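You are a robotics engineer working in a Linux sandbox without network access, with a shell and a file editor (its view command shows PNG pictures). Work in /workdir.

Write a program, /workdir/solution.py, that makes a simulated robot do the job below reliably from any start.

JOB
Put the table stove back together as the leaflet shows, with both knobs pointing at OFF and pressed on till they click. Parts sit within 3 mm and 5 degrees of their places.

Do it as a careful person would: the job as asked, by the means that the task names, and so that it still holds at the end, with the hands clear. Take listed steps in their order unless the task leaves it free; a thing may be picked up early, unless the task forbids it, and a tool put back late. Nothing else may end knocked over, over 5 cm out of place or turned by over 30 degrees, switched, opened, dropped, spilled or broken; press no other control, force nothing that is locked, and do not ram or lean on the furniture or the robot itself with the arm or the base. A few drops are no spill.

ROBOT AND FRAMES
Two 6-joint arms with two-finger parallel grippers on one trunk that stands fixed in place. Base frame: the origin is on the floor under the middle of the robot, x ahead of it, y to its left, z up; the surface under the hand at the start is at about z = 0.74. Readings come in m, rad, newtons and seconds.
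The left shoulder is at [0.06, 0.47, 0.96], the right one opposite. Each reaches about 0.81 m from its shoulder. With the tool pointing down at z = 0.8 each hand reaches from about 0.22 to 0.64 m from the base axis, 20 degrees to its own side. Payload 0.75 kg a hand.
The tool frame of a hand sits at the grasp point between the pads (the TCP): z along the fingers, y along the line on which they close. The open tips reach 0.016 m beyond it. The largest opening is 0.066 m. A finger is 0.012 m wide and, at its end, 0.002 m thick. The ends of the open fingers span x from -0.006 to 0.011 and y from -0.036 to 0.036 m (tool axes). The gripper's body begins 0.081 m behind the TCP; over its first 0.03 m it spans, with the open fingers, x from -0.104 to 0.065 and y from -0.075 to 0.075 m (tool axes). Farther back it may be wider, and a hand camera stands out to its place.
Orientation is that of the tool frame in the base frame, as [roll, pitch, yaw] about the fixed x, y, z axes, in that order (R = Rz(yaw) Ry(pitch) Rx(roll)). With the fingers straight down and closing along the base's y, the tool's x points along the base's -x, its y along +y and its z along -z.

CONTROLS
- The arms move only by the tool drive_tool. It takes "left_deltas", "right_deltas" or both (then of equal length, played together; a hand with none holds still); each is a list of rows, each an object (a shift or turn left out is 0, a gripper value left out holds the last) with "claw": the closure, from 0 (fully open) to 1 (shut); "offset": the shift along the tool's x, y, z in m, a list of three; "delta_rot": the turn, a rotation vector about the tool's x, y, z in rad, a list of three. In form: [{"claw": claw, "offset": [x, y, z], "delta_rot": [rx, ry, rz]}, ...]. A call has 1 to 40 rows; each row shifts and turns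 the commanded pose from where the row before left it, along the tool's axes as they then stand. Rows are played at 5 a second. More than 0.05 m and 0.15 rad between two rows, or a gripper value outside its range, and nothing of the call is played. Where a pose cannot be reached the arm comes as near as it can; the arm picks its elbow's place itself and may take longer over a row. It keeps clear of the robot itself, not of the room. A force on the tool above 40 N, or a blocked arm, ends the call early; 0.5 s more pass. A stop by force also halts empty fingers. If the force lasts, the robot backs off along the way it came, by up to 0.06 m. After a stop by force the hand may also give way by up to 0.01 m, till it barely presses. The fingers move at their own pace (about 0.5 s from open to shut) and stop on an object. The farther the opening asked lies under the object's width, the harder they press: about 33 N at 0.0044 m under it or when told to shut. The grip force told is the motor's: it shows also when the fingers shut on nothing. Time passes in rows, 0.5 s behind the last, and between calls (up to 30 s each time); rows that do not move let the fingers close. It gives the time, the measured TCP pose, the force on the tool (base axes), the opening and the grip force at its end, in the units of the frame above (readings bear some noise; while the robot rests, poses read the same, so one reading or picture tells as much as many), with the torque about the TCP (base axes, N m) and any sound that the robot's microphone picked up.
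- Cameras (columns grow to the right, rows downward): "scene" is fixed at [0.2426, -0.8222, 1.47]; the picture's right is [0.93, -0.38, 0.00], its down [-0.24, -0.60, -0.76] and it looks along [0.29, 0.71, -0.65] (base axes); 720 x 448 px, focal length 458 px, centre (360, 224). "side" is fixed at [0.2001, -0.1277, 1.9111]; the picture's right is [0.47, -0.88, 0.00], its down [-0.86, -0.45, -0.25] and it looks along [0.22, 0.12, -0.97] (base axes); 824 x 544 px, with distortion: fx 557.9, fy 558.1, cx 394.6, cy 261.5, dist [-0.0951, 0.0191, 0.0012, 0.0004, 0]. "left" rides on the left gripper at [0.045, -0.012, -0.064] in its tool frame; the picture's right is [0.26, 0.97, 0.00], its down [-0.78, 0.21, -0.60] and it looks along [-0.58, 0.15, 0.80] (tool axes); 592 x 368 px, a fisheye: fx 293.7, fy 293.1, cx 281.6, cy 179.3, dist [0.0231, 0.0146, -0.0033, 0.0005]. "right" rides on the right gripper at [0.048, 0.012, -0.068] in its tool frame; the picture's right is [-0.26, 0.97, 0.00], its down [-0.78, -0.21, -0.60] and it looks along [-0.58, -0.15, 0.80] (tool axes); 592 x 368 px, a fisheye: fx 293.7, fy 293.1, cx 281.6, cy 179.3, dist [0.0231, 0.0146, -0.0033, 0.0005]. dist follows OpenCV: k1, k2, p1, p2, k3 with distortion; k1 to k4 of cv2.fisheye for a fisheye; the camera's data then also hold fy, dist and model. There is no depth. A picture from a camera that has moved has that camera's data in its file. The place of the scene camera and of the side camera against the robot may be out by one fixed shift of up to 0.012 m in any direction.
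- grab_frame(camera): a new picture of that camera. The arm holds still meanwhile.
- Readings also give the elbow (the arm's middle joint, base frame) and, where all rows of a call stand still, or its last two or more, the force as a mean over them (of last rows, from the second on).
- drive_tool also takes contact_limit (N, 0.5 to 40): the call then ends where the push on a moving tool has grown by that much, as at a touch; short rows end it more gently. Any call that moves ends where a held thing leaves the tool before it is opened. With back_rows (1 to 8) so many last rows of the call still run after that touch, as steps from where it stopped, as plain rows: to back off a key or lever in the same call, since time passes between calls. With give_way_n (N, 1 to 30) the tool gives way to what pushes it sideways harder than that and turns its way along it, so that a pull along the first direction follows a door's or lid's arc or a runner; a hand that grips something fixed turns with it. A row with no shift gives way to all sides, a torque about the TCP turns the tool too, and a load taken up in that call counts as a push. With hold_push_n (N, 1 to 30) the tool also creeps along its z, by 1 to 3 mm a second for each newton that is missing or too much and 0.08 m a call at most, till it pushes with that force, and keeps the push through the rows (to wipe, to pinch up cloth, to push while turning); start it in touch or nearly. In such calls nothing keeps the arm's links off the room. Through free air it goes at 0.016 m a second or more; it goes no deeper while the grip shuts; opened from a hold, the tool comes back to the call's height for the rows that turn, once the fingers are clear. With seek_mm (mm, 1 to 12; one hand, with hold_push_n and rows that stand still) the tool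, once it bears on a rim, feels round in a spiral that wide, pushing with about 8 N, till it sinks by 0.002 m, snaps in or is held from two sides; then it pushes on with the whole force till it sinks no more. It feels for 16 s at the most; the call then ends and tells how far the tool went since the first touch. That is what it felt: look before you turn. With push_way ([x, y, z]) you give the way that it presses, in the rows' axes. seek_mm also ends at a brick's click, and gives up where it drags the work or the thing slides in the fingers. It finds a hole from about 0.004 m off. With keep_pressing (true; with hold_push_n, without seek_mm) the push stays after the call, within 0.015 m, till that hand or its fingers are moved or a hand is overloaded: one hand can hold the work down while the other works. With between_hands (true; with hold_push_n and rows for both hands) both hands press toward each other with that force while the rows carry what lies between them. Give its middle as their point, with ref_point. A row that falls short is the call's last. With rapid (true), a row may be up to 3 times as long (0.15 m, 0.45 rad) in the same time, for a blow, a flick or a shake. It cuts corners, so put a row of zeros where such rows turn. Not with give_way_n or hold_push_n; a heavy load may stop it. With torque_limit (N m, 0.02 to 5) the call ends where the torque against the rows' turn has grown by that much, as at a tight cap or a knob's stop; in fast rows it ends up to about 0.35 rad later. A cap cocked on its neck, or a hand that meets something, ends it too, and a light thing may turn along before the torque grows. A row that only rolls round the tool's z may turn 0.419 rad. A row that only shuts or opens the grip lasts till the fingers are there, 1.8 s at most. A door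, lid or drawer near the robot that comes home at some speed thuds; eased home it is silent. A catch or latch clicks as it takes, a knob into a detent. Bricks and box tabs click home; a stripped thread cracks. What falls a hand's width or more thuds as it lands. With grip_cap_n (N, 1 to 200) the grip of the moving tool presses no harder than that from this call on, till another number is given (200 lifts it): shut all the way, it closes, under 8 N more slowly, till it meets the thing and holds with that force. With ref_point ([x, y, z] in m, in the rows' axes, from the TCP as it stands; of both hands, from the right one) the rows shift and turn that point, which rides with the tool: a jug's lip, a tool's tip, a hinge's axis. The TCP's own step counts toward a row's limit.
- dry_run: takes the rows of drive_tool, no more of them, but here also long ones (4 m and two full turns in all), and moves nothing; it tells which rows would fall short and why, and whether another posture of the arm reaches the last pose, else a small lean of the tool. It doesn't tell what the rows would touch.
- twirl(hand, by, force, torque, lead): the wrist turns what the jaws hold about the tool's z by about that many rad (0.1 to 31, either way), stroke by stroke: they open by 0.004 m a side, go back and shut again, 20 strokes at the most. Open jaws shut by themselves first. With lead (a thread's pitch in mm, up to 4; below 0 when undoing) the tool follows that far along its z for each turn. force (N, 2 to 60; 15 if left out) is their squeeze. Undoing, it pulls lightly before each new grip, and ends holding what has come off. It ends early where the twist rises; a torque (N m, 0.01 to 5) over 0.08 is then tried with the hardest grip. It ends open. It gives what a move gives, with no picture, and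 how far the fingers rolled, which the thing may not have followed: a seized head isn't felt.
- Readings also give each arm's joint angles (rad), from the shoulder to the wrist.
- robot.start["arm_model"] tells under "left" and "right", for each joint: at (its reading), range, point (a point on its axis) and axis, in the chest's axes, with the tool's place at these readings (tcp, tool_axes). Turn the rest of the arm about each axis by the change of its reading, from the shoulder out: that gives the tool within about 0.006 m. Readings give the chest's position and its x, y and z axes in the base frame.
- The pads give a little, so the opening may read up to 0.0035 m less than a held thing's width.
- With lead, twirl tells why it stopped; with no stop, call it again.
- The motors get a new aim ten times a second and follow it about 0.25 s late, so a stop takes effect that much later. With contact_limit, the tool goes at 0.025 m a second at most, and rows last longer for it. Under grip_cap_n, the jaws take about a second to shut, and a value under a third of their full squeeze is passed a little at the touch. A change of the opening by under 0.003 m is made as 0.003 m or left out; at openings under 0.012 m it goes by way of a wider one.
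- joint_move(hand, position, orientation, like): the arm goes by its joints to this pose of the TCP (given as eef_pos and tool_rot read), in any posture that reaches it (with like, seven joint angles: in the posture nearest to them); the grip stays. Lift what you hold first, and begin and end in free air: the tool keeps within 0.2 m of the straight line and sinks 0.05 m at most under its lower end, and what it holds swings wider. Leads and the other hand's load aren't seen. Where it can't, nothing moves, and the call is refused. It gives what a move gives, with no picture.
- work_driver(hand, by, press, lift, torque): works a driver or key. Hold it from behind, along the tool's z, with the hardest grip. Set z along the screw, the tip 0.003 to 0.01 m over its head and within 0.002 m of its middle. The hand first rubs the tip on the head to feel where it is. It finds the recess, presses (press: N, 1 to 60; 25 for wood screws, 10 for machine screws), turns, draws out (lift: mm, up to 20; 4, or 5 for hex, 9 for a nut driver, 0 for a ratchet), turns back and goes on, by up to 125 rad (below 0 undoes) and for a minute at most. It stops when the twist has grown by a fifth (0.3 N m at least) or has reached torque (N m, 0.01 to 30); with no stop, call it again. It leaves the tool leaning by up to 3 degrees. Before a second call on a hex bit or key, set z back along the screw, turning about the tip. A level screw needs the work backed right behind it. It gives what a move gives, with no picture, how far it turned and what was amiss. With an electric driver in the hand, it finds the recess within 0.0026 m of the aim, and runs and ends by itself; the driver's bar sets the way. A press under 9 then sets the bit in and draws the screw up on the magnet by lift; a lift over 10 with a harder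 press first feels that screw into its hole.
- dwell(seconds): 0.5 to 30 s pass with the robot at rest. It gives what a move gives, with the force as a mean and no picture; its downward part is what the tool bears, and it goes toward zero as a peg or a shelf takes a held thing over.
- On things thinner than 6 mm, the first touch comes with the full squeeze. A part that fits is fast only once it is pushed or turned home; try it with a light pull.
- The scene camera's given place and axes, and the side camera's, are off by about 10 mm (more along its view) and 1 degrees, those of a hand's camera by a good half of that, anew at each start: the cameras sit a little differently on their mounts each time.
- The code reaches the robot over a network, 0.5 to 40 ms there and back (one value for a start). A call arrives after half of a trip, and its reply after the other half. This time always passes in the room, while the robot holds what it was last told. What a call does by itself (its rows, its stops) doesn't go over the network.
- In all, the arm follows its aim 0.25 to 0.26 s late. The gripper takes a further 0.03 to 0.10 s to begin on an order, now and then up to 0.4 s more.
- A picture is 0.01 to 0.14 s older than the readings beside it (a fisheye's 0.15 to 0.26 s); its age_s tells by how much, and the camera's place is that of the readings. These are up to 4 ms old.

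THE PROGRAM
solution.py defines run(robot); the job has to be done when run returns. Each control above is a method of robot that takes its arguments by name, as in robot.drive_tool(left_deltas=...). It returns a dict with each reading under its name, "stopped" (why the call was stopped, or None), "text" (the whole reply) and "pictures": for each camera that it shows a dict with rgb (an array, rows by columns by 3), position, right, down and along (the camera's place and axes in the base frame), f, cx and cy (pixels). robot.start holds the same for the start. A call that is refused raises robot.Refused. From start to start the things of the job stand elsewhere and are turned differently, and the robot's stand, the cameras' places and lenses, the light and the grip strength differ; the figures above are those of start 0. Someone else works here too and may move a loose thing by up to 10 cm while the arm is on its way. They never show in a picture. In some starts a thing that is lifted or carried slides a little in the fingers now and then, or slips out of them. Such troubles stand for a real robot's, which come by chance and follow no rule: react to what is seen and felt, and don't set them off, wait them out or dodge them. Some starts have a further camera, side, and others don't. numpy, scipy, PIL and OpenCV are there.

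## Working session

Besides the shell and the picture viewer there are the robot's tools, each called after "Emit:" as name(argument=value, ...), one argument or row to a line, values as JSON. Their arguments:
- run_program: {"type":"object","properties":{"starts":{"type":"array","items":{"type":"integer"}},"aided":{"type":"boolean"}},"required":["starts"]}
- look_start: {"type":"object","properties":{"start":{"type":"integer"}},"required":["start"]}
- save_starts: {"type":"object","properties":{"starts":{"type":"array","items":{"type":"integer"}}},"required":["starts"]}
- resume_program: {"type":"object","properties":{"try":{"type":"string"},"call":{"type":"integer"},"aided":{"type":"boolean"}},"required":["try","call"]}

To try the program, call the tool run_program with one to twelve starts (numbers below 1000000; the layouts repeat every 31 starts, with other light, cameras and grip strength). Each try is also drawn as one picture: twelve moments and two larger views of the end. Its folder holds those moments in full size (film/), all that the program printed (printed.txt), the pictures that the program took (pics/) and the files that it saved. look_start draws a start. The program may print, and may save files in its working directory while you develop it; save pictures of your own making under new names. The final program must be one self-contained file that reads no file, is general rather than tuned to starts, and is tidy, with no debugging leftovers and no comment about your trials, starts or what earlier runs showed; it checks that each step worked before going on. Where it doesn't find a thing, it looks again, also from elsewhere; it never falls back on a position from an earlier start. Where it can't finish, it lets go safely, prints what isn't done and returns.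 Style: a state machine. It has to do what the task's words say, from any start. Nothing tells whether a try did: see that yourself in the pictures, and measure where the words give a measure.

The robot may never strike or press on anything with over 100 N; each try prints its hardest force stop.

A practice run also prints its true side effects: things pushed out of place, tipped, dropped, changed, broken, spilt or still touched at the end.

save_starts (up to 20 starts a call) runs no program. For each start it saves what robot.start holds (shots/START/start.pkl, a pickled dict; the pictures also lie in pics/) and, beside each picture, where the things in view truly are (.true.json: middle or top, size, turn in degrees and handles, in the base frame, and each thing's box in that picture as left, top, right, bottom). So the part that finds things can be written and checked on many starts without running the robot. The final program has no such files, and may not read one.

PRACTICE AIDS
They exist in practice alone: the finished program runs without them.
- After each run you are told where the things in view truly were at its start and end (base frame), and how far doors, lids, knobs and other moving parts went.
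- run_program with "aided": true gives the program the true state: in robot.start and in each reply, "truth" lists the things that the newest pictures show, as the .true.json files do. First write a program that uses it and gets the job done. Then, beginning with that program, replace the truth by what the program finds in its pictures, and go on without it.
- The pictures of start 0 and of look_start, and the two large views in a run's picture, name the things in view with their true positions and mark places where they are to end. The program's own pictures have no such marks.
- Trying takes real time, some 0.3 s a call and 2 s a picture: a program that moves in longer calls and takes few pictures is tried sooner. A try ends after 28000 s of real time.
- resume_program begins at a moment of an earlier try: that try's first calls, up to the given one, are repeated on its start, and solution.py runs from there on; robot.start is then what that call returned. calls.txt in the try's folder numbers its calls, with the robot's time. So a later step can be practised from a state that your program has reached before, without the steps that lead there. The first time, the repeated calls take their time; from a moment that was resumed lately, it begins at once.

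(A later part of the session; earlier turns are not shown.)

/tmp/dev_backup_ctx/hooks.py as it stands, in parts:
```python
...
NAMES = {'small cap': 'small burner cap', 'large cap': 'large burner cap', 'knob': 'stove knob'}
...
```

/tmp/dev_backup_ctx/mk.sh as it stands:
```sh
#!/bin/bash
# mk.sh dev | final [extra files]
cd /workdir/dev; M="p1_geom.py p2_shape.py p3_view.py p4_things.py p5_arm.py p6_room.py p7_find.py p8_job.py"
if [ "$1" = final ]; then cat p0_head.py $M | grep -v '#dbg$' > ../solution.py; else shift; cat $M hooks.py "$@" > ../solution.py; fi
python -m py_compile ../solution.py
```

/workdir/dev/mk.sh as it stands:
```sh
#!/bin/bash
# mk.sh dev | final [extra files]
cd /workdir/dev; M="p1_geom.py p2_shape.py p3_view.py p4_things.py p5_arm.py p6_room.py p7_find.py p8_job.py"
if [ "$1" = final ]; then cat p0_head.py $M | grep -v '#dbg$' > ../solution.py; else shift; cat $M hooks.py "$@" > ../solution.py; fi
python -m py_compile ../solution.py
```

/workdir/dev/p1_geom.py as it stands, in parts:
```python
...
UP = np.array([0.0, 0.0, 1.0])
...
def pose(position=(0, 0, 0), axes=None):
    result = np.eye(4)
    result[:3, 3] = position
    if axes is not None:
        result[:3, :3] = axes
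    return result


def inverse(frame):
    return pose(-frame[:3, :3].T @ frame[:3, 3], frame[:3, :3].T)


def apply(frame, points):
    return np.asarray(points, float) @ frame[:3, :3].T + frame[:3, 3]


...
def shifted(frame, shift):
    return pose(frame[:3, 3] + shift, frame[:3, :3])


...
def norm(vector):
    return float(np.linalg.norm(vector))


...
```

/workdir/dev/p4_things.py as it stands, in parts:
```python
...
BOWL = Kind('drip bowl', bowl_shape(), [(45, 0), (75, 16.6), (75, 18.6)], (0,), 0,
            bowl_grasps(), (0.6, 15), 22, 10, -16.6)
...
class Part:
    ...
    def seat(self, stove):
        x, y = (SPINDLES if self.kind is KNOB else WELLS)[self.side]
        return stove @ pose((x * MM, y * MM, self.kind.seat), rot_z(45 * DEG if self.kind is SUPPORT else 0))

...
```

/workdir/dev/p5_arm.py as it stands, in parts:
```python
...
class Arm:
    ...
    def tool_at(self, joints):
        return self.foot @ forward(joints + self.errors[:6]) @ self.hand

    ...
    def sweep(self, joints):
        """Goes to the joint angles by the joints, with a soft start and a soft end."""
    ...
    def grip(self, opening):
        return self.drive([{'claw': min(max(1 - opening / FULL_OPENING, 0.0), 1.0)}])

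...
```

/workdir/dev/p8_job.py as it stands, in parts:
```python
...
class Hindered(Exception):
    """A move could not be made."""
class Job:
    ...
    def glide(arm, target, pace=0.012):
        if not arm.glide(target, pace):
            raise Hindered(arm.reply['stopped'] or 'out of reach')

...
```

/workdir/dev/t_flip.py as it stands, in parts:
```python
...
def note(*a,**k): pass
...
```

View /workdir/runs/038_start120/film.png

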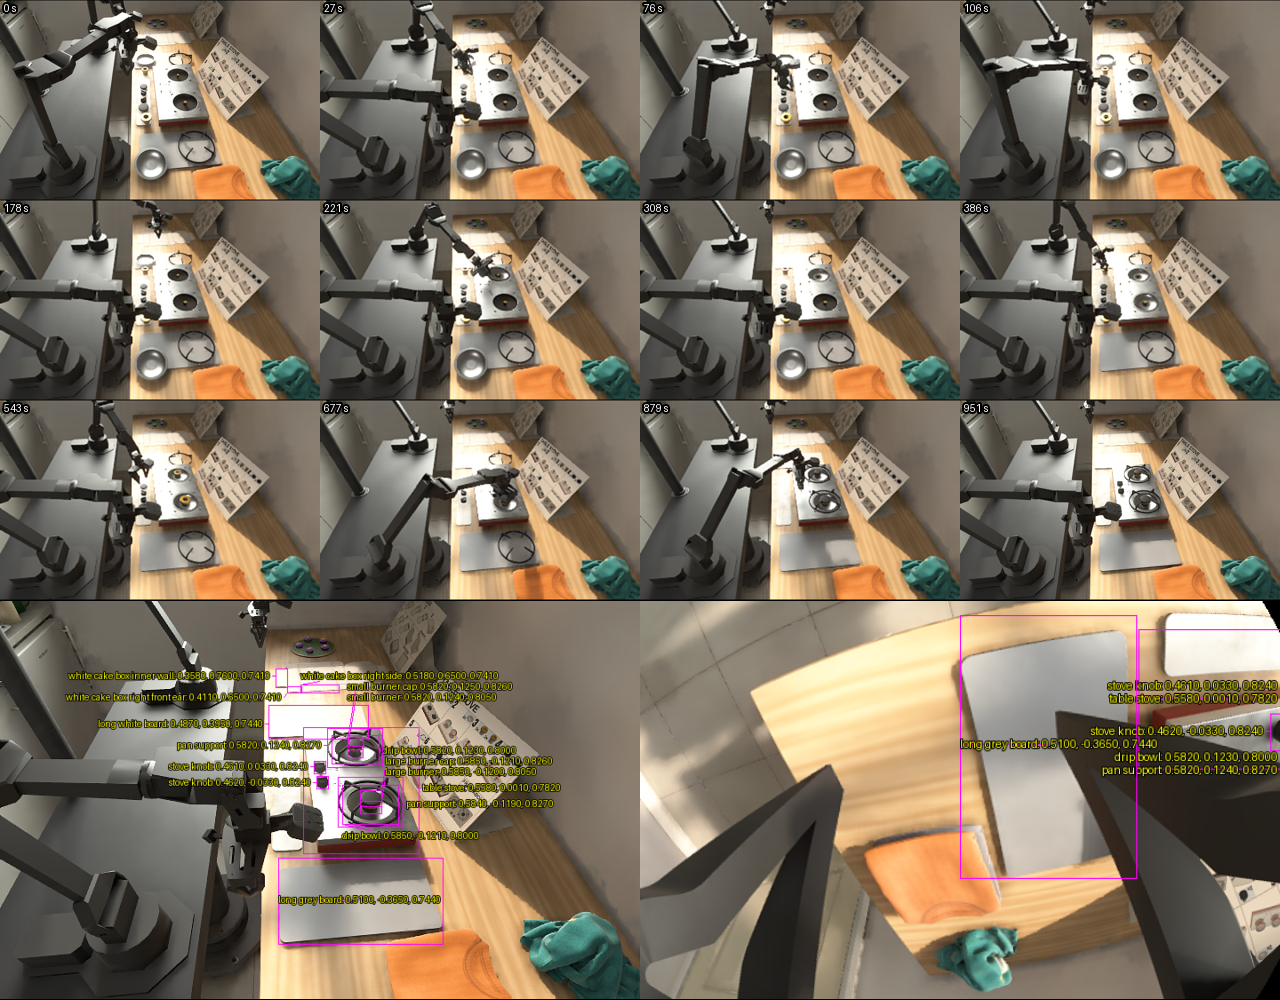

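Emit:
run_program(
  starts=[124,125,126,127,128,129,130,131,132,133,134,135],
)

```text
start 124: the program ran to its end; ended at 828 s after 546 calls; force stops 0; side effects: none; picture: runs/039_start124/film.png
truly, at the start (base frame, m): table stove middle [0.51, 0.0, 0.782], turned -90.0 degrees; drip bowl middle [0.346, 0.429, 0.757], turned 95.0 degrees; pan support middle [0.583, 0.42, 0.767], turned 115.0 degrees; small burner middle [0.328, 0.196, 0.768], turned -175.0 degrees; small burner cap middle [0.281, 0.108, 0.755], turned -98.0 degrees; drip bowl middle [0.37, -0.42, 0.757], turned 103.0 degrees; pan support middle [0.645, -0.341, 0.767], turned -179.0 degrees; large burner middle [0.308, -0.199, 0.768], turned -23.0 degrees; large burner cap middle [0.315, -0.09, 0.755], turned -90.0 degrees; stove knob middle [0.315, 0.031, 0.762], turned -125.0 degrees; stove knob middle [0.315, -0.031, 0.762], turned -55.0 degrees; narrow white board middle [0.315, 0.0, 0.744], turned -90.0 degrees; long grey board middle [0.488, -0.358, 0.744], turned -90.0 degrees; long white board middle [0.462, 0.403, 0.744], turned -97.0 degrees
truly, at the end (base frame, m): table stove middle [0.51, 0.0, 0.782], turned -90.0 degrees; drip bowl middle [0.534, 0.122, 0.8], turned -62.0 degrees; pan support middle [0.536, 0.123, 0.827], turned 46.0 degrees; small burner middle [0.536, 0.122, 0.805], turned -144.0 degrees; small burner cap middle [0.535, 0.122, 0.826], turned -7.0 degrees; drip bowl middle [0.535, -0.123, 0.8], turned 5.0 degrees; pan support middle [0.536, -0.122, 0.827], turned -135.0 degrees; large burner middle [0.536, -0.122, 0.805], turned -63.0 degrees; large burner cap middle [0.536, -0.122, 0.826], turned -120.0 degrees; stove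 knob middle [0.414, 0.033, 0.824], turned -90.0 degrees; stove knob middle [0.414, -0.033, 0.824], turned -90.0 degrees; long white board middle [0.462, 0.403, 0.744], turned -97.0 degrees; white cake box right front ear middle [0.361, 0.65, 0.741], turned to -0.0 degrees (shut 90.0, open 0.0); long grey board middle [0.488, -0.358, 0.744], turned -90.0 degrees; white cake box right side middle [0.468, 0.65, 0.741], turned to -0.0 degrees (shut 90.0, open 0.0); folded orange t-shirt middle [0.605, -0.574, 0.771], turned -89.0 degrees
truly, parts that move: white cake box right side turns from 90 (shut) to 0 (open) degrees: -0 at the start, -0 to -0 on the way, -0 at the end; white cake box right front ear turns from 90 (shut) to 0 (open) degrees: -0 at the start, -0 to -0 on the way, -0 at the end; white cake box inner wall turns from 90 (shut) to 0 (open) degrees: -0 at the start, -0 to -0 on the way, -0 at the end; white cake box right back ear turns from 90 (shut) to 0 (open) degrees: 0 at the start, 0 to 0 on the way, 0 at the end; white cake box front wall turns from 90 (shut) to 0 (open) degrees: -0 at the start, -0 to -0 on the way, -0 at the end; white cake box right lid wing turns from 90 (shut) to 0 (open) degrees: 0 at the start, 0 to 0 on the way, 0 at the end

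start 125: the program ran to its end; ended at 845 s after 568 calls; force stops 0; side effects: none; picture: runs/039_start125/film.png
truly, at the start (base frame, m): table stove middle [0.56, 0.0, 0.782], turned -90.0 degrees; drip bowl middle [0.364, 0.4, 0.757], turned -98.0 degrees; pan support middle [0.641, 0.361, 0.767], turned 2.0 degrees; small burner middle [0.325, 0.242, 0.76], turned 127.0 degrees; small burner cap middle [0.348, 0.137, 0.755], turned -19.0 degrees; drip bowl middle [0.41, -0.365, 0.757], turned -90.0 degrees; pan support middle [0.642, -0.352, 0.767], turned -91.0 degrees; large burner middle [0.391, -0.234, 0.763], turned -135.0 degrees; large burner cap middle [0.371, -0.086, 0.755], turned -89.0 degrees; stove knob middle [0.368, 0.035, 0.762], turned -124.0 degrees; stove knob middle [0.37, -0.027, 0.762], turned -54.0 degrees; narrow white board middle [0.369, 0.004, 0.744], turned -89.0 degrees; long grey board middle [0.51, -0.365, 0.744], turned -90.0 degrees
truly, at the end (base frame, m): table stove middle [0.56, 0.0, 0.782], turned -90.0 degrees; drip bowl middle [0.586, 0.121, 0.8], turned -5.0 degrees; pan support middle [0.586, 0.123, 0.827], turned -45.0 degrees; small burner middle [0.586, 0.123, 0.805], turned -103.0 degrees; small burner cap middle [0.585, 0.123, 0.826], turned -63.0 degrees; drip bowl middle [0.586, -0.12, 0.8], turned -130.0 degrees; pan support middle [0.585, -0.122, 0.827], turned -45.0 degrees; large burner middle [0.586, -0.122, 0.805], turned -58.0 degrees; large burner cap middle [0.585, -0.122, 0.826], turned -88.0 degrees; stove knob middle [0.464, 0.033, 0.824], turned -91.0 degrees; stove knob middle [0.464, -0.033, 0.824], turned -90.0 degrees; white cake box right front ear middle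 [0.411, 0.65, 0.741], turned to -0.0 degrees (shut 90.0, open 0.0); long white board middle [0.509, 0.381, 0.744], turned -88.0 degrees; long grey board middle [0.51, -0.365, 0.744], turned -90.0 degrees; white cake box right side middle [0.518, 0.65, 0.741], turned to -0.0 degrees (shut 90.0, open 0.0); white cake box inner wall middle [0.358, 0.76, 0.741], turned to -0.0 degrees (shut 90.0, open 0.0)
truly, parts that move: white cake box right side turns from 90 (shut) to 0 (open) degrees: -0 at the start, -0 to -0 on the way, -0 at the end; white cake box right front ear turns from 90 (shut) to 0 (open) degrees: -0 at the start, -0 to -0 on the way, -0 at the end; white cake box inner wall turns from 90 (shut) to 0 (open) degrees: -0 at the start, -0 to -0 on the way, -0 at the end; white cake box right back ear turns from 90 (shut) to 0 (open) degrees: 0 at the start, 0 to 0 on the way, 0 at the end; white cake box front wall turns from 90 (shut) to 0 (open) degrees: -0 at the start, -0 to -0 on the way, -0 at the end; white cake box right lid wing turns from 90 (shut) to 0 (open) degrees: 0 at the start, 0 to 0 on the way, 0 at the end

start 126: the program ran to its end; ended at 935 s after 635 calls; force stops 0; side effects: none; picture: runs/039_start126/film.png
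truly, at the start (base frame, m): table stove middle [0.61, -0.05, 0.782], turned -90.0 degrees; drip bowl middle [0.479, 0.446, 0.757], turned -162.0 degrees; pan support middle [0.753, 0.387, 0.765], turned 125.0 degrees; small burner middle [0.407, 0.186, 0.76], turned 140.0 degrees; small burner cap middle [0.366, 0.051, 0.751], turned -133.0 degrees; drip bowl middle [0.46, -0.415, 0.757], turned -90.0 degrees; pan support middle [0.648, -0.415, 0.767], turned -45.0 degrees; large burner middle [0.403, -0.298, 0.766], turned -151.0 degrees; large burner cap middle [0.415, -0.14, 0.755], turned -90.0 degrees; stove knob middle [0.415, -0.019, 0.762], turned -125.0 degrees; stove knob middle [0.415, -0.081, 0.762], turned -55.0 degrees; narrow white board middle [0.415, -0.05, 0.744], turned -90.0 degrees; long white board middle [0.599, 0.339, 0.744], turned -99.0 degrees; long grey board middle [0.56, -0.415, 0.744], turned -90.0 degrees
truly, at the end (base frame, m): table stove middle [0.61, -0.05, 0.782], turned -90.0 degrees; drip bowl middle [0.636, 0.071, 0.8], turned 56.0 degrees; pan support middle [0.635, 0.071, 0.827], turned 44.0 degrees; small burner middle [0.635, 0.072, 0.805], turned -105.0 degrees; small burner cap middle [0.635, 0.073, 0.826], turned 4.0 degrees; drip bowl middle [0.636, -0.172, 0.8], turned -136.0 degrees; pan support middle [0.636, -0.171, 0.827], turned -45.0 degrees; large burner middle [0.636, -0.172, 0.805], turned -15.0 degrees; large burner cap middle [0.636, -0.173, 0.826], turned -110.0 degrees; stove knob middle [0.514, -0.017, 0.824], turned -90.0 degrees; stove knob middle [0.514, -0.083, 0.824], turned -90.0 degrees; white cake box right front ear middle [0.461, 0.6, 0.741], turned to -0.0 degrees (shut 90.0, open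 0.0); long grey board middle [0.56, -0.415, 0.744], turned -90.0 degrees; white cake box inner wall middle [0.408, 0.71, 0.741], turned to -0.0 degrees (shut 90.0, open 0.0); white cake box wall top middle [0.435, 0.71, 0.741], turned to -0.0 degrees (shut 90.0, open 0.0); white cake box front wall middle [0.462, 0.71, 0.741], turned to -0.0 degrees (shut 90.0, open 0.0)
truly, parts that move: white cake box right side turns from 90 (shut) to 0 (open) degrees: -0 at the start, -0 to -0 on the way, -0 at the end; white cake box right back ear turns from 90 (shut) to 0 (open) degrees: 0 at the start, 0 to 0 on the way, 0 at the end; white cake box right front ear turns from 90 (shut) to 0 (open) degrees: -0 at the start, -0 to -0 on the way, -0 at the end; white cake box inner wall turns from 90 (shut) to 0 (open) degrees: -0 at the start, -0 to -0 on the way, -0 at the end; white cake box wall top turns from 90 (shut) to 0 (open) degrees: -0 at the start, -0 to -0 on the way, -0 at the end; white cake box front wall turns from 90 (shut) to 0 (open) degrees: -0 at the start, -0 to -0 on the way, -0 at the end; white cake box right lid wing turns from 90 (shut) to 0 (open) degrees: 0 at the start, 0 to 0 on the way, 0 at the end

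start 127: the program ran to its end; ended at 867 s after 585 calls; force stops 0; side effects: none; picture: runs/039_start127/film.png
truly, at the start (base frame, m): table stove middle [0.56, 0.0, 0.782], turned -90.0 degrees; drip bowl middle [0.397, 0.449, 0.757], turned 95.0 degrees; pan support middle [0.594, 0.458, 0.767], turned -95.0 degrees; small burner middle [0.338, 0.235, 0.76], turned -15.0 degrees; small burner cap middle [0.314, 0.14, 0.751], turned -68.0 degrees; drip bowl middle [0.41, -0.365, 0.757], turned -90.0 degrees; pan support middle [0.598, -0.365, 0.767], turned -45.0 degrees; large burner middle [0.368, -0.198, 0.768], turned 88.0 degrees; large burner cap middle [0.365, -0.09, 0.755], turned -90.0 degrees; stove knob middle [0.365, 0.031, 0.762], turned -125.0 degrees; stove knob middle [0.365, -0.031, 0.762], turned -55.0 degrees; narrow white board middle [0.365, 0.0, 0.744], turned -90.0 degrees; long white board middle [0.509, 0.384, 0.744], turned -85.0 degrees
truly, at the end (base frame, m): table stove middle [0.56, 0.0, 0.782], turned -90.0 degrees; drip bowl middle [0.585, 0.122, 0.8], turned -7.0 degrees; pan support middle [0.586, 0.123, 0.827], turned -135.0 degrees; small burner middle [0.586, 0.123, 0.805], turned 34.0 degrees; small burner cap middle [0.585, 0.123, 0.826], turned 76.0 degrees; drip bowl middle [0.586, -0.122, 0.8], turned -124.0 degrees; pan support middle [0.585, -0.121, 0.827], turned -45.0 degrees; large burner middle [0.586, -0.122, 0.805], turned 38.0 degrees; large burner cap middle [0.586, -0.122, 0.826], turned -110.0 degrees; stove knob middle [0.464, 0.033, 0.824], turned -91.0 degrees; stove knob middle [0.464, -0.033, 0.824], turned -90.0 degrees; white cake box right front ear middle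 [0.411, 0.65, 0.741], turned to -0.0 degrees (shut 90.0, open 0.0); long grey board middle [0.51, -0.365, 0.744], turned -90.0 degrees; long white board middle [0.509, 0.384, 0.744], turned -85.0 degrees; white cake box right side middle [0.518, 0.65, 0.741], turned to -0.0 degrees (shut 90.0, open 0.0); white cake box inner wall middle [0.358, 0.76, 0.741], turned to -0.0 degrees (shut 90.0, open 0.0)
truly, parts that move: white cake box right side turns from 90 (shut) to 0 (open) degrees: -0 at the start, -0 to -0 on the way, -0 at the end; white cake box right front ear turns from 90 (shut) to 0 (open) degrees: -0 at the start, -0 to -0 on the way, -0 at the end; white cake box inner wall turns from 90 (shut) to 0 (open) degrees: -0 at the start, -0 to -0 on the way, -0 at the end; white cake box right back ear turns from 90 (shut) to 0 (open) degrees: 0 at the start, 0 to 0 on the way, 0 at the end; white cake box front wall turns from 90 (shut) to 0 (open) degrees: -0 at the start, -0 to -0 on the way, -0 at the end; white cake box right lid wing turns from 90 (shut) to 0 (open) degrees: 0 at the start, 0 to 0 on the way, 0 at the end

start 128: the program ran to its end; ended at 873 s after 586 calls; force stops 0; side effects: none; picture: runs/039_start128/film.png
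truly, at the start (base frame, m): table stove middle [0.551, -0.085, 0.782], turned -90.0 degrees; drip bowl middle [0.341, 0.307, 0.757], turned -174.0 degrees; pan support middle [0.627, 0.313, 0.767], turned 28.0 degrees; small burner middle [0.359, 0.109, 0.768], turned 71.0 degrees; small burner cap middle [0.365, -0.01, 0.755], turned -90.0 degrees; drip bowl middle [0.443, -0.479, 0.757], turned -85.0 degrees; pan support middle [0.631, -0.461, 0.767], turned -40.0 degrees; large burner middle [0.361, -0.284, 0.768], turned 85.0 degrees; large burner cap middle [0.365, -0.19, 0.755], turned -90.0 degrees; stove knob middle [0.365, -0.069, 0.762], turned -125.0 degrees; stove knob middle [0.365, -0.131, 0.762], turned -55.0 degrees; narrow white board middle [0.365, -0.1, 0.744], turned -90.0 degrees; long white board middle [0.489, 0.28, 0.744], turned -90.0 degrees; long grey board middle [0.543, -0.469, 0.744], turned -85.0 degrees
truly, at the end (base frame, m): table stove middle [0.551, -0.085, 0.782], turned -90.0 degrees; drip bowl middle [0.578, 0.035, 0.8], turned -46.0 degrees; pan support middle [0.577, 0.037, 0.827], turned -45.0 degrees; small burner middle [0.578, 0.037, 0.805], turned -23.0 degrees; small burner cap middle [0.578, 0.037, 0.826], turned -102.0 degrees; drip bowl middle [0.575, -0.206, 0.8], turned -145.0 degrees; pan support middle [0.577, -0.207, 0.827], turned 44.0 degrees; large burner middle [0.577, -0.208, 0.805], turned 75.0 degrees; large burner cap middle [0.578, -0.207, 0.826], turned -111.0 degrees; stove knob middle [0.455, -0.052, 0.824], turned -90.0 degrees; stove knob middle [0.455, -0.118, 0.824], turned -90.0 degrees; white cake box right front ear middle [0.411, 0.55, 0.741], turned to -0.0 degrees (shut 90.0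, open 0.0); white cake box inner wall middle [0.358, 0.66, 0.741], turned to -0.0 degrees (shut 90.0, open 0.0); white cake box wall top middle [0.385, 0.66, 0.741], turned to -0.0 degrees (shut 90.0, open 0.0); white cake box front wall middle [0.412, 0.66, 0.741], turned to -0.0 degrees (shut 90.0, open 0.0); long grey board middle [0.543, -0.469, 0.744], turned -85.0 degrees
truly, parts that move: white cake box right side turns from 90 (shut) to 0 (open) degrees: -0 at the start, -0 to -0 on the way, -0 at the end; white cake box right back ear turns from 90 (shut) to 0 (open) degrees: 0 at the start, 0 to 0 on the way, 0 at the end; white cake box right front ear turns from 90 (shut) to 0 (open) degrees: -0 at the start, -0 to -0 on the way, -0 at the end; white cake box inner wall turns from 90 (shut) to 0 (open) degrees: -0 at the start, -0 to -0 on the way, -0 at the end; white cake box wall top turns from 90 (shut) to 0 (open) degrees: -0 at the start, -0 to -0 on the way, -0 at the end; white cake box front wall turns from 90 (shut) to 0 (open) degrees: -0 at the start, -0 to -0 on the way, -0 at the end; white cake box right lid wing turns from 90 (shut) to 0 (open) degrees: 0 at the start, 0 to 0 on the way, 0 at the end
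left small cap: stopped in row 6 (left hand): the held thing left the tool; the commanded pose is now the measured one

start 129: the program ran to its end; ended at 862 s after 580 calls; force stops 0; side effects: none; picture: runs/039_start129/film.png
truly, at the start (base frame, m): table stove middle [0.56, 0.0, 0.782], turned -90.0 degrees; drip bowl middle [0.405, 0.395, 0.757], turned -87.0 degrees; pan support middle [0.637, 0.466, 0.766], turned -17.0 degrees; small burner middle [0.361, 0.196, 0.768], turned 83.0 degrees; small burner cap middle [0.348, 0.127, 0.755], turned -84.0 degrees; drip bowl middle [0.373, -0.428, 0.757], turned 179.0 degrees; pan support middle [0.598, -0.365, 0.767], turned -45.0 degrees; large burner middle [0.345, -0.237, 0.763], turned -11.0 degrees; large burner cap middle [0.365, -0.09, 0.755], turned -90.0 degrees; stove knob middle [0.365, 0.031, 0.762], turned -125.0 degrees; stove knob middle [0.365, -0.031, 0.762], turned -55.0 degrees; narrow white board middle [0.365, 0.0, 0.744], turned -90.0 degrees; long white board middle [0.505, 0.4, 0.744], turned -87.0 degrees; long grey board middle [0.51, -0.365, 0.744], turned -90.0 degrees
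truly, at the end (base frame, m): table stove middle [0.56, 0.0, 0.782], turned -90.0 degrees; drip bowl middle [0.585, 0.122, 0.8], turned -34.0 degrees; pan support middle [0.586, 0.124, 0.827], turned -45.0 degrees; small burner middle [0.586, 0.122, 0.805], turned 50.0 degrees; small burner cap middle [0.586, 0.122, 0.826], turned -104.0 degrees; drip bowl middle [0.585, -0.122, 0.8], turned 68.0 degrees; pan support middle [0.587, -0.122, 0.827], turned -45.0 degrees; large burner middle [0.586, -0.122, 0.805], turned 71.0 degrees; large burner cap middle [0.586, -0.122, 0.826], turned -110.0 degrees; stove knob middle [0.464, 0.033, 0.824], turned -90.0 degrees; stove knob middle [0.464, -0.033, 0.824], turned -89.0 degrees; white cake box right front ear middle [0.411, 0.649, 0.741], turned to -0.0 degrees (shut 90.0, open 0.0); long white board middle [0.505, 0.4, 0.744], turned -87.0 degrees; long grey board middle [0.51, -0.365, 0.744], turned -90.0 degrees; white cake box right side middle [0.518, 0.649, 0.741], turned to -0.0 degrees (shut 90.0, open 0.0); white cake box inner wall middle [0.358, 0.76, 0.741], turned to -0.0 degrees (shut 90.0, open 0.0)
truly, parts that move: white cake box right side turns from 90 (shut) to 0 (open) degrees: -0 at the start, -0 to -0 on the way, -0 at the end; white cake box right front ear turns from 90 (shut) to 0 (open) degrees: -0 at the start, -0 to -0 on the way, -0 at the end; white cake box inner wall turns from 90 (shut) to 0 (open) degrees: -0 at the start, -0 to -0 on the way, -0 at the end; white cake box right back ear turns from 90 (shut) to 0 (open) degrees: 0 at the start, 0 to 0 on the way, 0 at the end; white cake box front wall turns from 90 (shut) to 0 (open) degrees: -0 at the start, -0 to -0 on the way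, -0 at the end; white cake box right lid wing turns from 90 (shut) to 0 (open) degrees: 0 at the start, 0 to 0 on the way, 0 at the end

start 130: the program ran to its end; ended at 771 s after 503 calls; force stops 0; side effects: none; picture: runs/039_start130/film.png
truly, at the start (base frame, m): table stove middle [0.51, 0.015, 0.782], turned -90.0 degrees; drip bowl middle [0.389, 0.378, 0.757], turned -91.0 degrees; pan support middle [0.659, 0.412, 0.765], turned 87.0 degrees; small burner middle [0.312, 0.241, 0.76], turned -41.0 degrees; small burner cap middle [0.305, 0.087, 0.755], turned -88.0 degrees; drip bowl middle [0.385, -0.374, 0.757], turned -87.0 degrees; pan support middle [0.572, -0.363, 0.767], turned -42.0 degrees; large burner middle [0.315, -0.173, 0.768], turned -88.0 degrees; large burner cap middle [0.312, -0.093, 0.755], turned -88.0 degrees; stove knob middle [0.307, 0.028, 0.762], turned -123.0 degrees; stove knob middle [0.31, -0.034, 0.762], turned -53.0 degrees; narrow white board middle [0.309, -0.003, 0.744], turned -88.0 degrees; long grey board middle [0.484, -0.369, 0.744], turned -87.0 degrees; long white board middle [0.489, 0.377, 0.744], turned -91.0 degrees
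truly, at the end (base frame, m): table stove middle [0.51, 0.015, 0.782], turned -90.0 degrees; drip bowl middle [0.537, 0.137, 0.8], turned 99.0 degrees; pan support middle [0.536, 0.137, 0.827], turned 45.0 degrees; small burner middle [0.536, 0.137, 0.805], turned -155.0 degrees; small burner cap middle [0.536, 0.137, 0.826], turned -38.0 degrees; drip bowl middle [0.535, -0.106, 0.8], turned -145.0 degrees; pan support middle [0.534, -0.107, 0.827], turned -46.0 degrees; large burner middle [0.535, -0.108, 0.805], turned -106.0 degrees; large burner cap middle [0.534, -0.108, 0.826], turned -118.0 degrees; stove knob middle [0.414, 0.049, 0.824], turned -91.0 degrees; stove knob middle [0.414, -0.017, 0.824], turned -90.0 degrees; white cake box right front ear middle [0.361, 0.649, 0.741], turned to -0.0 degrees (shut 90.0, open 0.0); long white board middle [0.489, 0.377, 0.744], turned -91.0 degrees; long grey board middle [0.484, -0.369, 0.744], turned -87.0 degrees; white cake box right side middle [0.468, 0.649, 0.741], turned to -0.0 degrees (shut 90.0, open 0.0); white cake box inner wall middle [0.308, 0.76, 0.741], turned to -0.0 degrees (shut 90.0, open 0.0)
truly, parts that move: white cake box right side turns from 90 (shut) to 0 (open) degrees: -0 at the start, -0 to -0 on the way, -0 at the end; white cake box right back ear turns from 90 (shut) to 0 (open) degrees: 0 at the start, 0 to 0 on the way, 0 at the end; white cake box right front ear turns from 90 (shut) to 0 (open) degrees: -0 at the start, -0 to -0 on the way, -0 at the end; white cake box inner wall turns from 90 (shut) to 0 (open) degrees: -0 at the start, -0 to -0 on the way, -0 at the end; white cake box right lid wing turns from 90 (shut) to 0 (open) degrees: 0 at the start, 0 to 0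 on the way, 0 at the end

start 131: the program ran to its end; ended at 817 s after 559 calls; force stops 0; side effects: none; picture: runs/039_start131/film.png
truly, at the start (base frame, m): table stove middle [0.56, 0.0, 0.782], turned -90.0 degrees; drip bowl middle [0.373, 0.369, 0.757], turned -53.0 degrees; pan support middle [0.653, 0.408, 0.766], turned -68.0 degrees; small burner middle [0.333, 0.182, 0.768], turned 83.0 degrees; small burner cap middle [0.341, 0.094, 0.755], turned -177.0 degrees; drip bowl middle [0.372, -0.435, 0.757], turned 6.0 degrees; pan support middle [0.598, -0.365, 0.767], turned -45.0 degrees; large burner middle [0.34, -0.206, 0.768], turned -3.0 degrees; large burner cap middle [0.418, -0.301, 0.755], turned -105.0 degrees; stove knob middle [0.365, 0.031, 0.762], turned -125.0 degrees; stove knob middle [0.365, -0.031, 0.762], turned -55.0 degrees; narrow white board middle [0.365, 0.0, 0.744], turned -90.0 degrees; long grey board middle [0.51, -0.365, 0.744], turned -90.0 degrees; long white board middle [0.501, 0.373, 0.744], turned -87.0 degrees
truly, at the end (base frame, m): table stove middle [0.56, 0.0, 0.782], turned -90.0 degrees; drip bowl middle [0.586, 0.123, 0.8], turned 145.0 degrees; pan support middle [0.586, 0.122, 0.827], turned -135.0 degrees; small burner middle [0.586, 0.122, 0.805], turned 52.0 degrees; small burner cap middle [0.587, 0.122, 0.826], turned 173.0 degrees; drip bowl middle [0.586, -0.121, 0.8], turned 94.0 degrees; pan support middle [0.586, -0.123, 0.827], turned -45.0 degrees; large burner middle [0.586, -0.122, 0.805], turned 36.0 degrees; large burner cap middle [0.586, -0.122, 0.826], turned -46.0 degrees; stove knob middle [0.464, 0.033, 0.824], turned -90.0 degrees; stove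 knob middle [0.464, -0.033, 0.824], turned -90.0 degrees; white cake box right front ear middle [0.411, 0.65, 0.741], turned to -0.0 degrees (shut 90.0, open 0.0); long grey board middle [0.51, -0.364, 0.744], turned -90.0 degrees; long white board middle [0.501, 0.373, 0.744], turned -87.0 degrees; white cake box right side middle [0.518, 0.65, 0.741], turned to -0.0 degrees (shut 90.0, open 0.0); white cake box inner wall middle [0.358, 0.76, 0.741], turned to -0.0 degrees (shut 90.0, open 0.0)
truly, parts that move: white cake box right side turns from 90 (shut) to 0 (open) degrees: -0 at the start, -0 to -0 on the way, -0 at the end; white cake box right back ear turns from 90 (shut) to 0 (open) degrees: 0 at the start, 0 to 0 on the way, 0 at the end; white cake box right front ear turns from 90 (shut) to 0 (open) degrees: -0 at the start, -0 to -0 on the way, -0 at the end; white cake box inner wall turns from 90 (shut) to 0 (open) degrees: -0 at the start, -0 to -0 on the way, -0 at the end; white cake box right lid wing turns from 90 (shut) to 0 (open) degrees: 0 at the start, 0 to 0 on the way, 0 at the end

start 132: the program ran to its end; ended at 967 s after 638 calls; force stops 0; side effects: none; picture: runs/039_start132/film.png
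truly, at the start (base frame, m): table stove middle [0.56, 0.0, 0.782], turned -90.0 degrees; drip bowl middle [0.372, 0.465, 0.757], turned -108.0 degrees; pan support middle [0.601, 0.399, 0.767], turned -46.0 degrees; small burner middle [0.333, 0.178, 0.768], turned -11.0 degrees; small burner cap middle [0.373, 0.098, 0.755], turned -73.0 degrees; drip bowl middle [0.362, -0.377, 0.757], turned -105.0 degrees; pan support middle [0.598, -0.365, 0.767], turned -45.0 degrees; large burner middle [0.378, -0.24, 0.765], turned 4.0 degrees; large burner cap middle [0.365, -0.09, 0.755], turned -90.0 degrees; stove knob middle [0.365, 0.031, 0.762], turned -125.0 degrees; stove knob middle [0.365, -0.031, 0.762], turned -55.0 degrees; narrow white board middle [0.365, 0.0, 0.744], turned -90.0 degrees; long grey board middle [0.51, -0.365, 0.744], turned -90.0 degrees; long white board middle [0.513, 0.401, 0.744], turned -91.0 degrees
truly, at the end (base frame, m): table stove middle [0.56, 0.0, 0.782], turned -90.0 degrees; drip bowl middle [0.587, 0.123, 0.8], turned 163.0 degrees; pan support middle [0.586, 0.122, 0.827], turned -45.0 degrees; small burner middle [0.586, 0.121, 0.805], turned 48.0 degrees; small burner cap middle [0.586, 0.121, 0.826], turned -73.0 degrees; drip bowl middle [0.588, -0.121, 0.8], turned 36.0 degrees; pan support middle [0.586, -0.122, 0.827], turned 46.0 degrees; large burner middle [0.587, -0.122, 0.805], turned 122.0 degrees; large burner cap middle [0.586, -0.122, 0.826], turned -104.0 degrees; stove knob middle [0.464, 0.033, 0.824], turned -91.0 degrees; stove knob middle [0.464, -0.033, 0.824], turned -90.0 degrees; white cake box right front ear middle [0.411, 0.649, 0.741], turned to -0.0 degrees (shut 90.0, open 0.0);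 long grey board middle [0.51, -0.365, 0.744], turned -90.0 degrees; long white board middle [0.513, 0.4, 0.744], turned -91.0 degrees; white cake box right side middle [0.518, 0.649, 0.741], turned to -0.0 degrees (shut 90.0, open 0.0); white cake box inner wall middle [0.358, 0.76, 0.741], turned to -0.0 degrees (shut 90.0, open 0.0)
truly, parts that move: white cake box right side turns from 90 (shut) to 0 (open) degrees: -0 at the start, -0 to -0 on the way, -0 at the end; white cake box right back ear turns from 90 (shut) to 0 (open) degrees: 0 at the start, 0 to 0 on the way, 0 at the end; white cake box right front ear turns from 90 (shut) to 0 (open) degrees: -0 at the start, -0 to -0 on the way, -0 at the end; white cake box inner wall turns from 90 (shut) to 0 (open) degrees: -0 at the start, -0 to -0 on the way, -0 at the end; white cake box wall top turns from 90 (shut) to 0 (open) degrees: -0 at the start, -0 to -0 on the way, -0 at the end; white cake box right lid wing turns from 90 (shut) to 0 (open) degrees: 0 at the start, 0 to 0 on the way, 0 at the end

start 133: the program ran to its end; ended at 882 s after 582 calls; force stops 0; side effects: none; picture: runs/039_start133/film.png
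truly, at the start (base frame, m): table stove middle [0.559, 0.003, 0.782], turned -90.0 degrees; drip bowl middle [0.407, 0.428, 0.757], turned 33.0 degrees; pan support middle [0.652, 0.49, 0.765], turned -128.0 degrees; small burner middle [0.321, 0.239, 0.76], turned 153.0 degrees; small burner cap middle [0.341, 0.13, 0.755], turned -150.0 degrees; drip bowl middle [0.41, -0.365, 0.757], turned -90.0 degrees; pan support middle [0.598, -0.365, 0.767], turned -45.0 degrees; large burner middle [0.365, -0.238, 0.76], turned -74.0 degrees; large burner cap middle [0.352, -0.087, 0.755], turned -93.0 degrees; stove knob middle [0.36, 0.034, 0.762], turned -128.0 degrees; stove knob middle [0.356, -0.028, 0.762], turned -58.0 degrees; narrow white board middle [0.358, 0.003, 0.744], turned -93.0 degrees; long white board middle [0.533, 0.398, 0.744], turned -89.0 degrees; long grey board middle [0.51, -0.365, 0.744], turned -90.0 degrees
truly, at the end (base frame, m): table stove middle [0.559, 0.003, 0.782], turned -90.0 degrees; drip bowl middle [0.586, 0.125, 0.8], turned -95.0 degrees; pan support middle [0.585, 0.126, 0.827], turned -135.0 degrees; small burner middle [0.586, 0.125, 0.805], turned -76.0 degrees; small burner cap middle [0.586, 0.125, 0.826], turned -168.0 degrees; drip bowl middle [0.583, -0.119, 0.8], turned -125.0 degrees; pan support middle [0.583, -0.118, 0.827], turned -45.0 degrees; large burner middle [0.583, -0.119, 0.805], turned 15.0 degrees; large burner cap middle [0.584, -0.119, 0.826], turned -134.0 degrees; stove knob middle [0.463, 0.037, 0.824], turned -90.0 degrees; stove knob middle [0.462, -0.029, 0.824], turned -90.0 degrees; white cake box right front ear middle [0.411, 0.649, 0.741], turned to -0.0 degrees (shut 90.0, open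 0.0); long grey board middle [0.51, -0.365, 0.744], turned -90.0 degrees; long white board middle [0.533, 0.398, 0.744], turned -89.0 degrees; white cake box right side middle [0.518, 0.649, 0.741], turned to -0.0 degrees (shut 90.0, open 0.0); white cake box inner wall middle [0.358, 0.76, 0.741], turned to -0.0 degrees (shut 90.0, open 0.0)
truly, parts that move: white cake box right side turns from 90 (shut) to 0 (open) degrees: -0 at the start, -0 to -0 on the way, -0 at the end; white cake box right back ear turns from 90 (shut) to 0 (open) degrees: 0 at the start, 0 to 0 on the way, 0 at the end; white cake box right front ear turns from 90 (shut) to 0 (open) degrees: -0 at the start, -0 to -0 on the way, -0 at the end; white cake box inner wall turns from 90 (shut) to 0 (open) degrees: -0 at the start, -0 to -0 on the way, -0 at the end; white cake box right lid wing turns from 90 (shut) to 0 (open) degrees: 0 at the start, 0 to 0 on the way, 0 at the end; white cake box back wall turns from 90 (shut) to 0 (open) degrees: 0 at the start, 0 to 0 on the way, 0 at the end

start 134: the program ran to its end; ended at 868 s after 586 calls; force stops 0; side effects: none; picture: runs/039_start134/film.png
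truly, at the start (base frame, m): table stove middle [0.66, -0.1, 0.782], turned -90.0 degrees; drip bowl middle [0.528, 0.289, 0.757], turned -88.0 degrees; pan support middle [0.742, 0.374, 0.766], turned 74.0 degrees; small burner middle [0.43, 0.135, 0.76], turned 89.0 degrees; small burner cap middle [0.431, 0.02, 0.755], turned 116.0 degrees; drip bowl middle [0.478, -0.535, 0.757], turned -6.0 degrees; pan support middle [0.698, -0.465, 0.767], turned -45.0 degrees; large burner middle [0.453, -0.301, 0.768], turned -45.0 degrees; large burner cap middle [0.519, -0.402, 0.755], turned -9.0 degrees; stove knob middle [0.465, -0.069, 0.762], turned -125.0 degrees; stove knob middle [0.465, -0.131, 0.762], turned -55.0 degrees; narrow white board middle [0.465, -0.1, 0.744], turned -90.0 degrees; long grey board middle [0.61, -0.465, 0.744], turned -90.0 degrees
truly, at the end (base frame, m): table stove middle [0.66, -0.1, 0.782], turned -90.0 degrees; drip bowl middle [0.685, 0.022, 0.8], turned -165.0 degrees; pan support middle [0.686, 0.022, 0.827], turned 45.0 degrees; small burner middle [0.686, 0.022, 0.805], turned 162.0 degrees; small burner cap middle [0.685, 0.023, 0.826], turned 165.0 degrees; drip bowl middle [0.685, -0.222, 0.8], turned 93.0 degrees; pan support middle [0.686, -0.222, 0.827], turned 45.0 degrees; large burner middle [0.686, -0.222, 0.805], turned 52.0 degrees; large burner cap middle [0.685, -0.221, 0.826], turned -79.0 degrees; stove knob middle [0.564, -0.067, 0.824], turned -90.0 degrees; stove knob middle [0.564, -0.133, 0.824], turned -89.0 degrees; white cake box right front ear middle [0.511, 0.549, 0.741], turned to -0.0 degrees (shut 90.0, open 0.0); white cake box inner wall middle [0.458, 0.66, 0.741], turned to -0.0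 degrees (shut 90.0, open 0.0); white cake box wall top middle [0.485, 0.66, 0.741], turned to -0.0 degrees (shut 90.0, open 0.0); white cake box front wall middle [0.513, 0.66, 0.741], turned to -0.0 degrees (shut 90.0, open 0.0); long grey board middle [0.61, -0.465, 0.744], turned -90.0 degrees
truly, parts that move: white cake box right side turns from 90 (shut) to 0 (open) degrees: -0 at the start, -0 to -0 on the way, -0 at the end; white cake box right front ear turns from 90 (shut) to 0 (open) degrees: -0 at the start, -0 to -0 on the way, -0 at the end; white cake box right back ear turns from 90 (shut) to 0 (open) degrees: 0 at the start, 0 to 0 on the way, 0 at the end; white cake box inner wall turns from 90 (shut) to 0 (open) degrees: -0 at the start, -0 to -0 on the way, -0 at the end; white cake box wall top turns from 90 (shut) to 0 (open) degrees: -0 at the start, -0 to -0 on the way, -0 at the end; white cake box front wall turns from 90 (shut) to 0 (open) degrees: -0 at the start, -0 to -0 on the way, -0 at the end; white cake box right lid wing turns from 90 (shut) to 0 (open) degrees: 0 at the start, 0 to 0 on the way, 0 at the end

start 135: the program ran to its end; ended at 934 s after 618 calls; force stops 0; side effects: none; picture: runs/039_start135/film.png
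truly, at the start (base frame, m): table stove middle [0.56, 0.0, 0.782], turned -90.0 degrees; drip bowl middle [0.395, 0.447, 0.757], turned -103.0 degrees; pan support middle [0.627, 0.474, 0.767], turned -108.0 degrees; small burner middle [0.342, 0.253, 0.76], turned -131.0 degrees; small burner cap middle [0.366, 0.097, 0.755], turned -91.0 degrees; drip bowl middle [0.359, -0.413, 0.757], turned -108.0 degrees; pan support middle [0.598, -0.365, 0.767], turned -45.0 degrees; large burner middle [0.354, -0.195, 0.768], turned 50.0 degrees; large burner cap middle [0.364, -0.083, 0.755], turned -91.0 degrees; stove knob middle [0.366, 0.038, 0.762], turned -126.0 degrees; stove knob middle [0.365, -0.024, 0.762], turned -56.0 degrees; narrow white board middle [0.365, 0.007, 0.744], turned -91.0 degrees; long grey board middle [0.51, -0.365, 0.744], turned -90.0 degrees; long white board middle [0.526, 0.403, 0.744], turned -93.0 degrees
truly, at the end (base frame, m): table stove middle [0.56, 0.0, 0.782], turned -90.0 degrees; drip bowl middle [0.587, 0.122, 0.8], turned 145.0 degrees; pan support middle [0.585, 0.123, 0.827], turned -134.0 degrees; small burner middle [0.586, 0.122, 0.805], turned 35.0 degrees; small burner cap middle [0.587, 0.122, 0.826], turned -72.0 degrees; drip bowl middle [0.586, -0.123, 0.8], turned 153.0 degrees; pan support middle [0.585, -0.122, 0.827], turned -44.0 degrees; large burner middle [0.586, -0.122, 0.805], turned -1.0 degrees; large burner cap middle [0.587, -0.122, 0.826], turned -99.0 degrees; stove knob middle [0.464, 0.033, 0.824], turned -91.0 degrees; stove knob middle [0.464, -0.033, 0.824], turned -90.0 degrees; white cake box right front ear middle [0.411, 0.649, 0.741], turned to -0.0 degrees (shut 90.0, open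 0.0); long grey board middle [0.51, -0.365, 0.744], turned -90.0 degrees; long white board middle [0.526, 0.403, 0.744], turned -93.0 degrees; white cake box right side middle [0.518, 0.649, 0.741], turned to -0.0 degrees (shut 90.0, open 0.0); white cake box inner wall middle [0.358, 0.76, 0.741], turned to -0.0 degrees (shut 90.0, open 0.0)
truly, parts that move: white cake box right side turns from 90 (shut) to 0 (open) degrees: -0 at the start, -0 to -0 on the way, -0 at the end; white cake box right back ear turns from 90 (shut) to 0 (open) degrees: 0 at the start, 0 to 0 on the way, 0 at the end; white cake box right front ear turns from 90 (shut) to 0 (open) degrees: -0 at the start, -0 to -0 on the way, -0 at the end; white cake box inner wall turns from 90 (shut) to 0 (open) degrees: -0 at the start, -0 to -0 on the way, -0 at the end; white cake box right lid wing turns from 90 (shut) to 0 (open) degrees: 0 at the start, 0 to 0 on the way, 0 at the end
```

```bash
cd /workdir/dev; cat x5.py; cat sh.py; for s in 115 128; do ls /workdir/runs/03?_start$s/pics | wc -l; done
```

```text
_carry = Job.carry
DROPPED = set()
def carry(self):
    if self.part not in DROPPED:
        DROPPED.add(self.part); arm = self.arm
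        arm.glide(shifted(arm.tool, 0.012 * UP), 0.008)
        arm.grip(min(arm.opening + (0.02 if self.part.kind is BOWL else 0.008), 0.066))
        if self.part.kind is BOWL: arm.glide(shifted(arm.tool, 0.03 * UP), 0.02)
        self.robot.dwell(seconds=1); arm.grip(0)
        raise Hindered('test drop')
    return _carry(self)
Job.carry = carry
import sys, cv2, numpy as np, glob
run=sys.argv[1]; ims=[]
for n in sys.argv[2:]:
    f=glob.glob(f'/workdir/runs/{run}/pics/{int(n):03d}_*.png')[0]; im=cv2.imread(f); cv2.putText(im,n,(5,20),0,.6,(0,255,0),2); ims.append(im)
c=3 if len(ims)>4 else 2
while len(ims)%c: ims.append(0*ims[0])
cv2.imwrite('/tmp/a.png',np.vstack([np.hstack(ims[i:i+c]) for i in range(0,len(ims),c)]))
152
160
```

```bash
cd /workdir/runs; for r in 038_start115 039_start128; do echo $r; awk '{print}' $r/calls.txt | grep -n -i -E 'stop|left the' | head; ls $r/pics | grep png | sed -n '38,56p' | tr '\n' ' '; echo; done
```

```text
038_start115
246_left.png 253_left.png 276_left.png 284_right.png 294_right.png 300_right.png 308_left.png 312_left.png 316_left.png 323_right.png 346_right.png 353_left.png 361_left.png 369_left.png 373_left.png 382_right.png 392_right.png 399_right.png 409_right.png 
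039_start128
252_left.png 260_right.png 269_right.png 276_right.png 298_right.png 306_left.png 310_left.png 315_left.png 333_right.png 338_right.png 345_left.png 359_left.png 365_left.png 381_left.png 388_right.png 400_right.png 406_right.png 417_right.png 425_left.png 
```

```bash
cd /workdir/dev; python sh.py 038_start115 353 361 369 373 382 392; cp /tmp/a.png /tmp/b.png; python sh.py 039_start128 345 359 365 381 388 400
```

```text
(no output)
```

View /tmp/b.png

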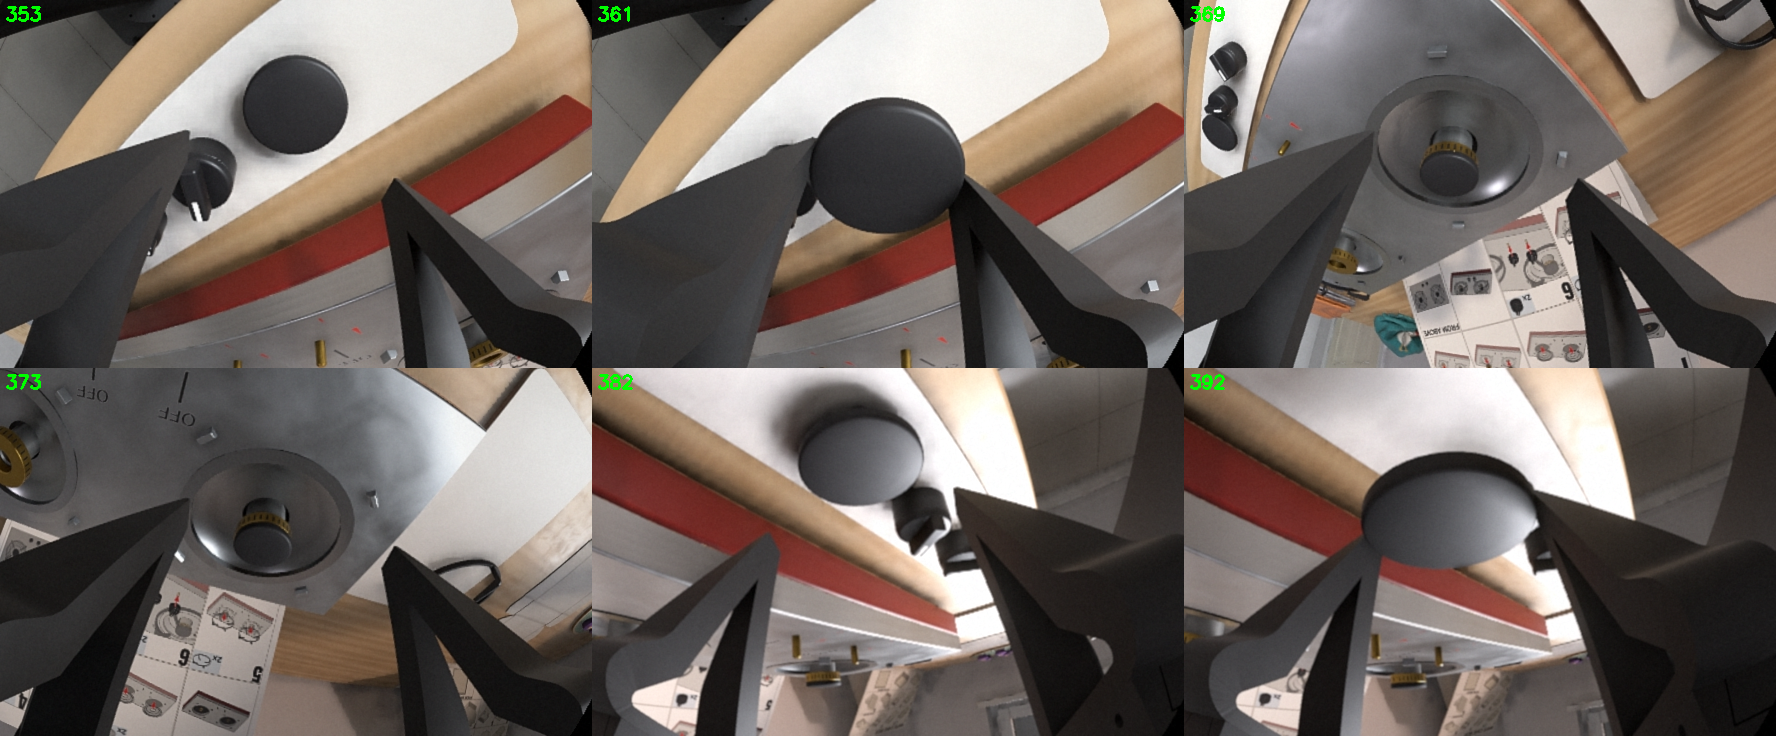

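```bash
cd /workdir/dev; cat > x7.py <<'E'

# test: let every part fall once somewhere on its way
_carry, _choose, _run = Job.carry, Job.choose, run
DROPPED, LOST = {}, []
def carry(self):
    if self.part in DROPPED or self.part.kind.family not in WHICH: return _carry(self)
    rng = np.random.default_rng(int(abs(self.arm.tool[0, 3]) * 1e7)); share = rng.uniform(0.1, 1)
    kind, plan, arm = self.part.kind, self.plan, self.arm
    tool = plan.goal @ (plan.give if kind is BOWL else self.held)
    lowest = apply(tool @ inverse(self.held), kind.hull)[:, 2].min()
    route = self.room.route(arm, shifted(tool, (plan.mouth + 0.018 - lowest) * UP), apply(inverse(self.held), kind.hull))
    if route is None: return _carry(self)
    stops = [arm.joints, *route]
    lengths = np.array([norm((arm.tool_at(a) - arm.tool_at(b))[:3, 3]) for a, b in zip(stops, stops[1:])]); left = share * lengths.sum()
    for a, b, l in zip(stops, stops[1:], lengths):
        if l > 0.004: arm.sweep(a + min(left / l, 1) * (b - a))
        left -= l
        if left <= 0: break
    at = apply(inverse(self.room.stove) @ arm.tool @ inverse(self.held), kind.middle) * 1000
    DROPPED[self.part] = at; note(f'  DROP {self.part} share {share:.2f} at', at)
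    arm.grip(min(arm.opening + (0.04 if kind is BOWL else 0.012), 0.066))
    if kind is BOWL: arm.glide(shifted(arm.tool @ pose([0, 0, -0.03]), 0.02 * UP), 0.02)
    self.robot.dwell(seconds=1.5); arm.grip(0)
    r = self.robot.grab_frame(camera='scene'); p = r['pictures']['scene']
    cv2.imwrite(f'drop_{len(DROPPED)}.png', p['rgb'][..., ::-1])
    ts = [t for t in r.get('truth') or [] if t['name'] == NAMES.get(kind.name, kind.name)]
    note('  FELL', [(np.rint(apply(inverse(self.room.stove), t['centre']) * 1000).tolist(), t['tilt']) for t in ts])
    raise Hindered('test drop')
Job.carry = carry
def choose(self):
    parts = self.room.parts
    for k, p in enumerate(parts):
        if not p.seated and (p.tries >= 5 or p.kind.family == 'cap' and parts[k - 2] in LOST):
            note(f'  LOST {p}'); LOST.append(p); p.seated = p.centred = p.clicked = True; p.place = p.seat(self.room.stove)
    for p in parts[:2]: p.centred = True
    if all(p.seated for p in parts): return self.finish
    return _choose(self)
Job.choose = choose
WHICH = ('bowl', 'burner', 'cap', 'support', 'knob')
def run(robot):
    global print
    say, print = print, lambda *a: None
    _run(robot)
    say('lost', [str(p) for p in LOST])
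E
./mk.sh dev x7.py
```

```text
(no output)
```

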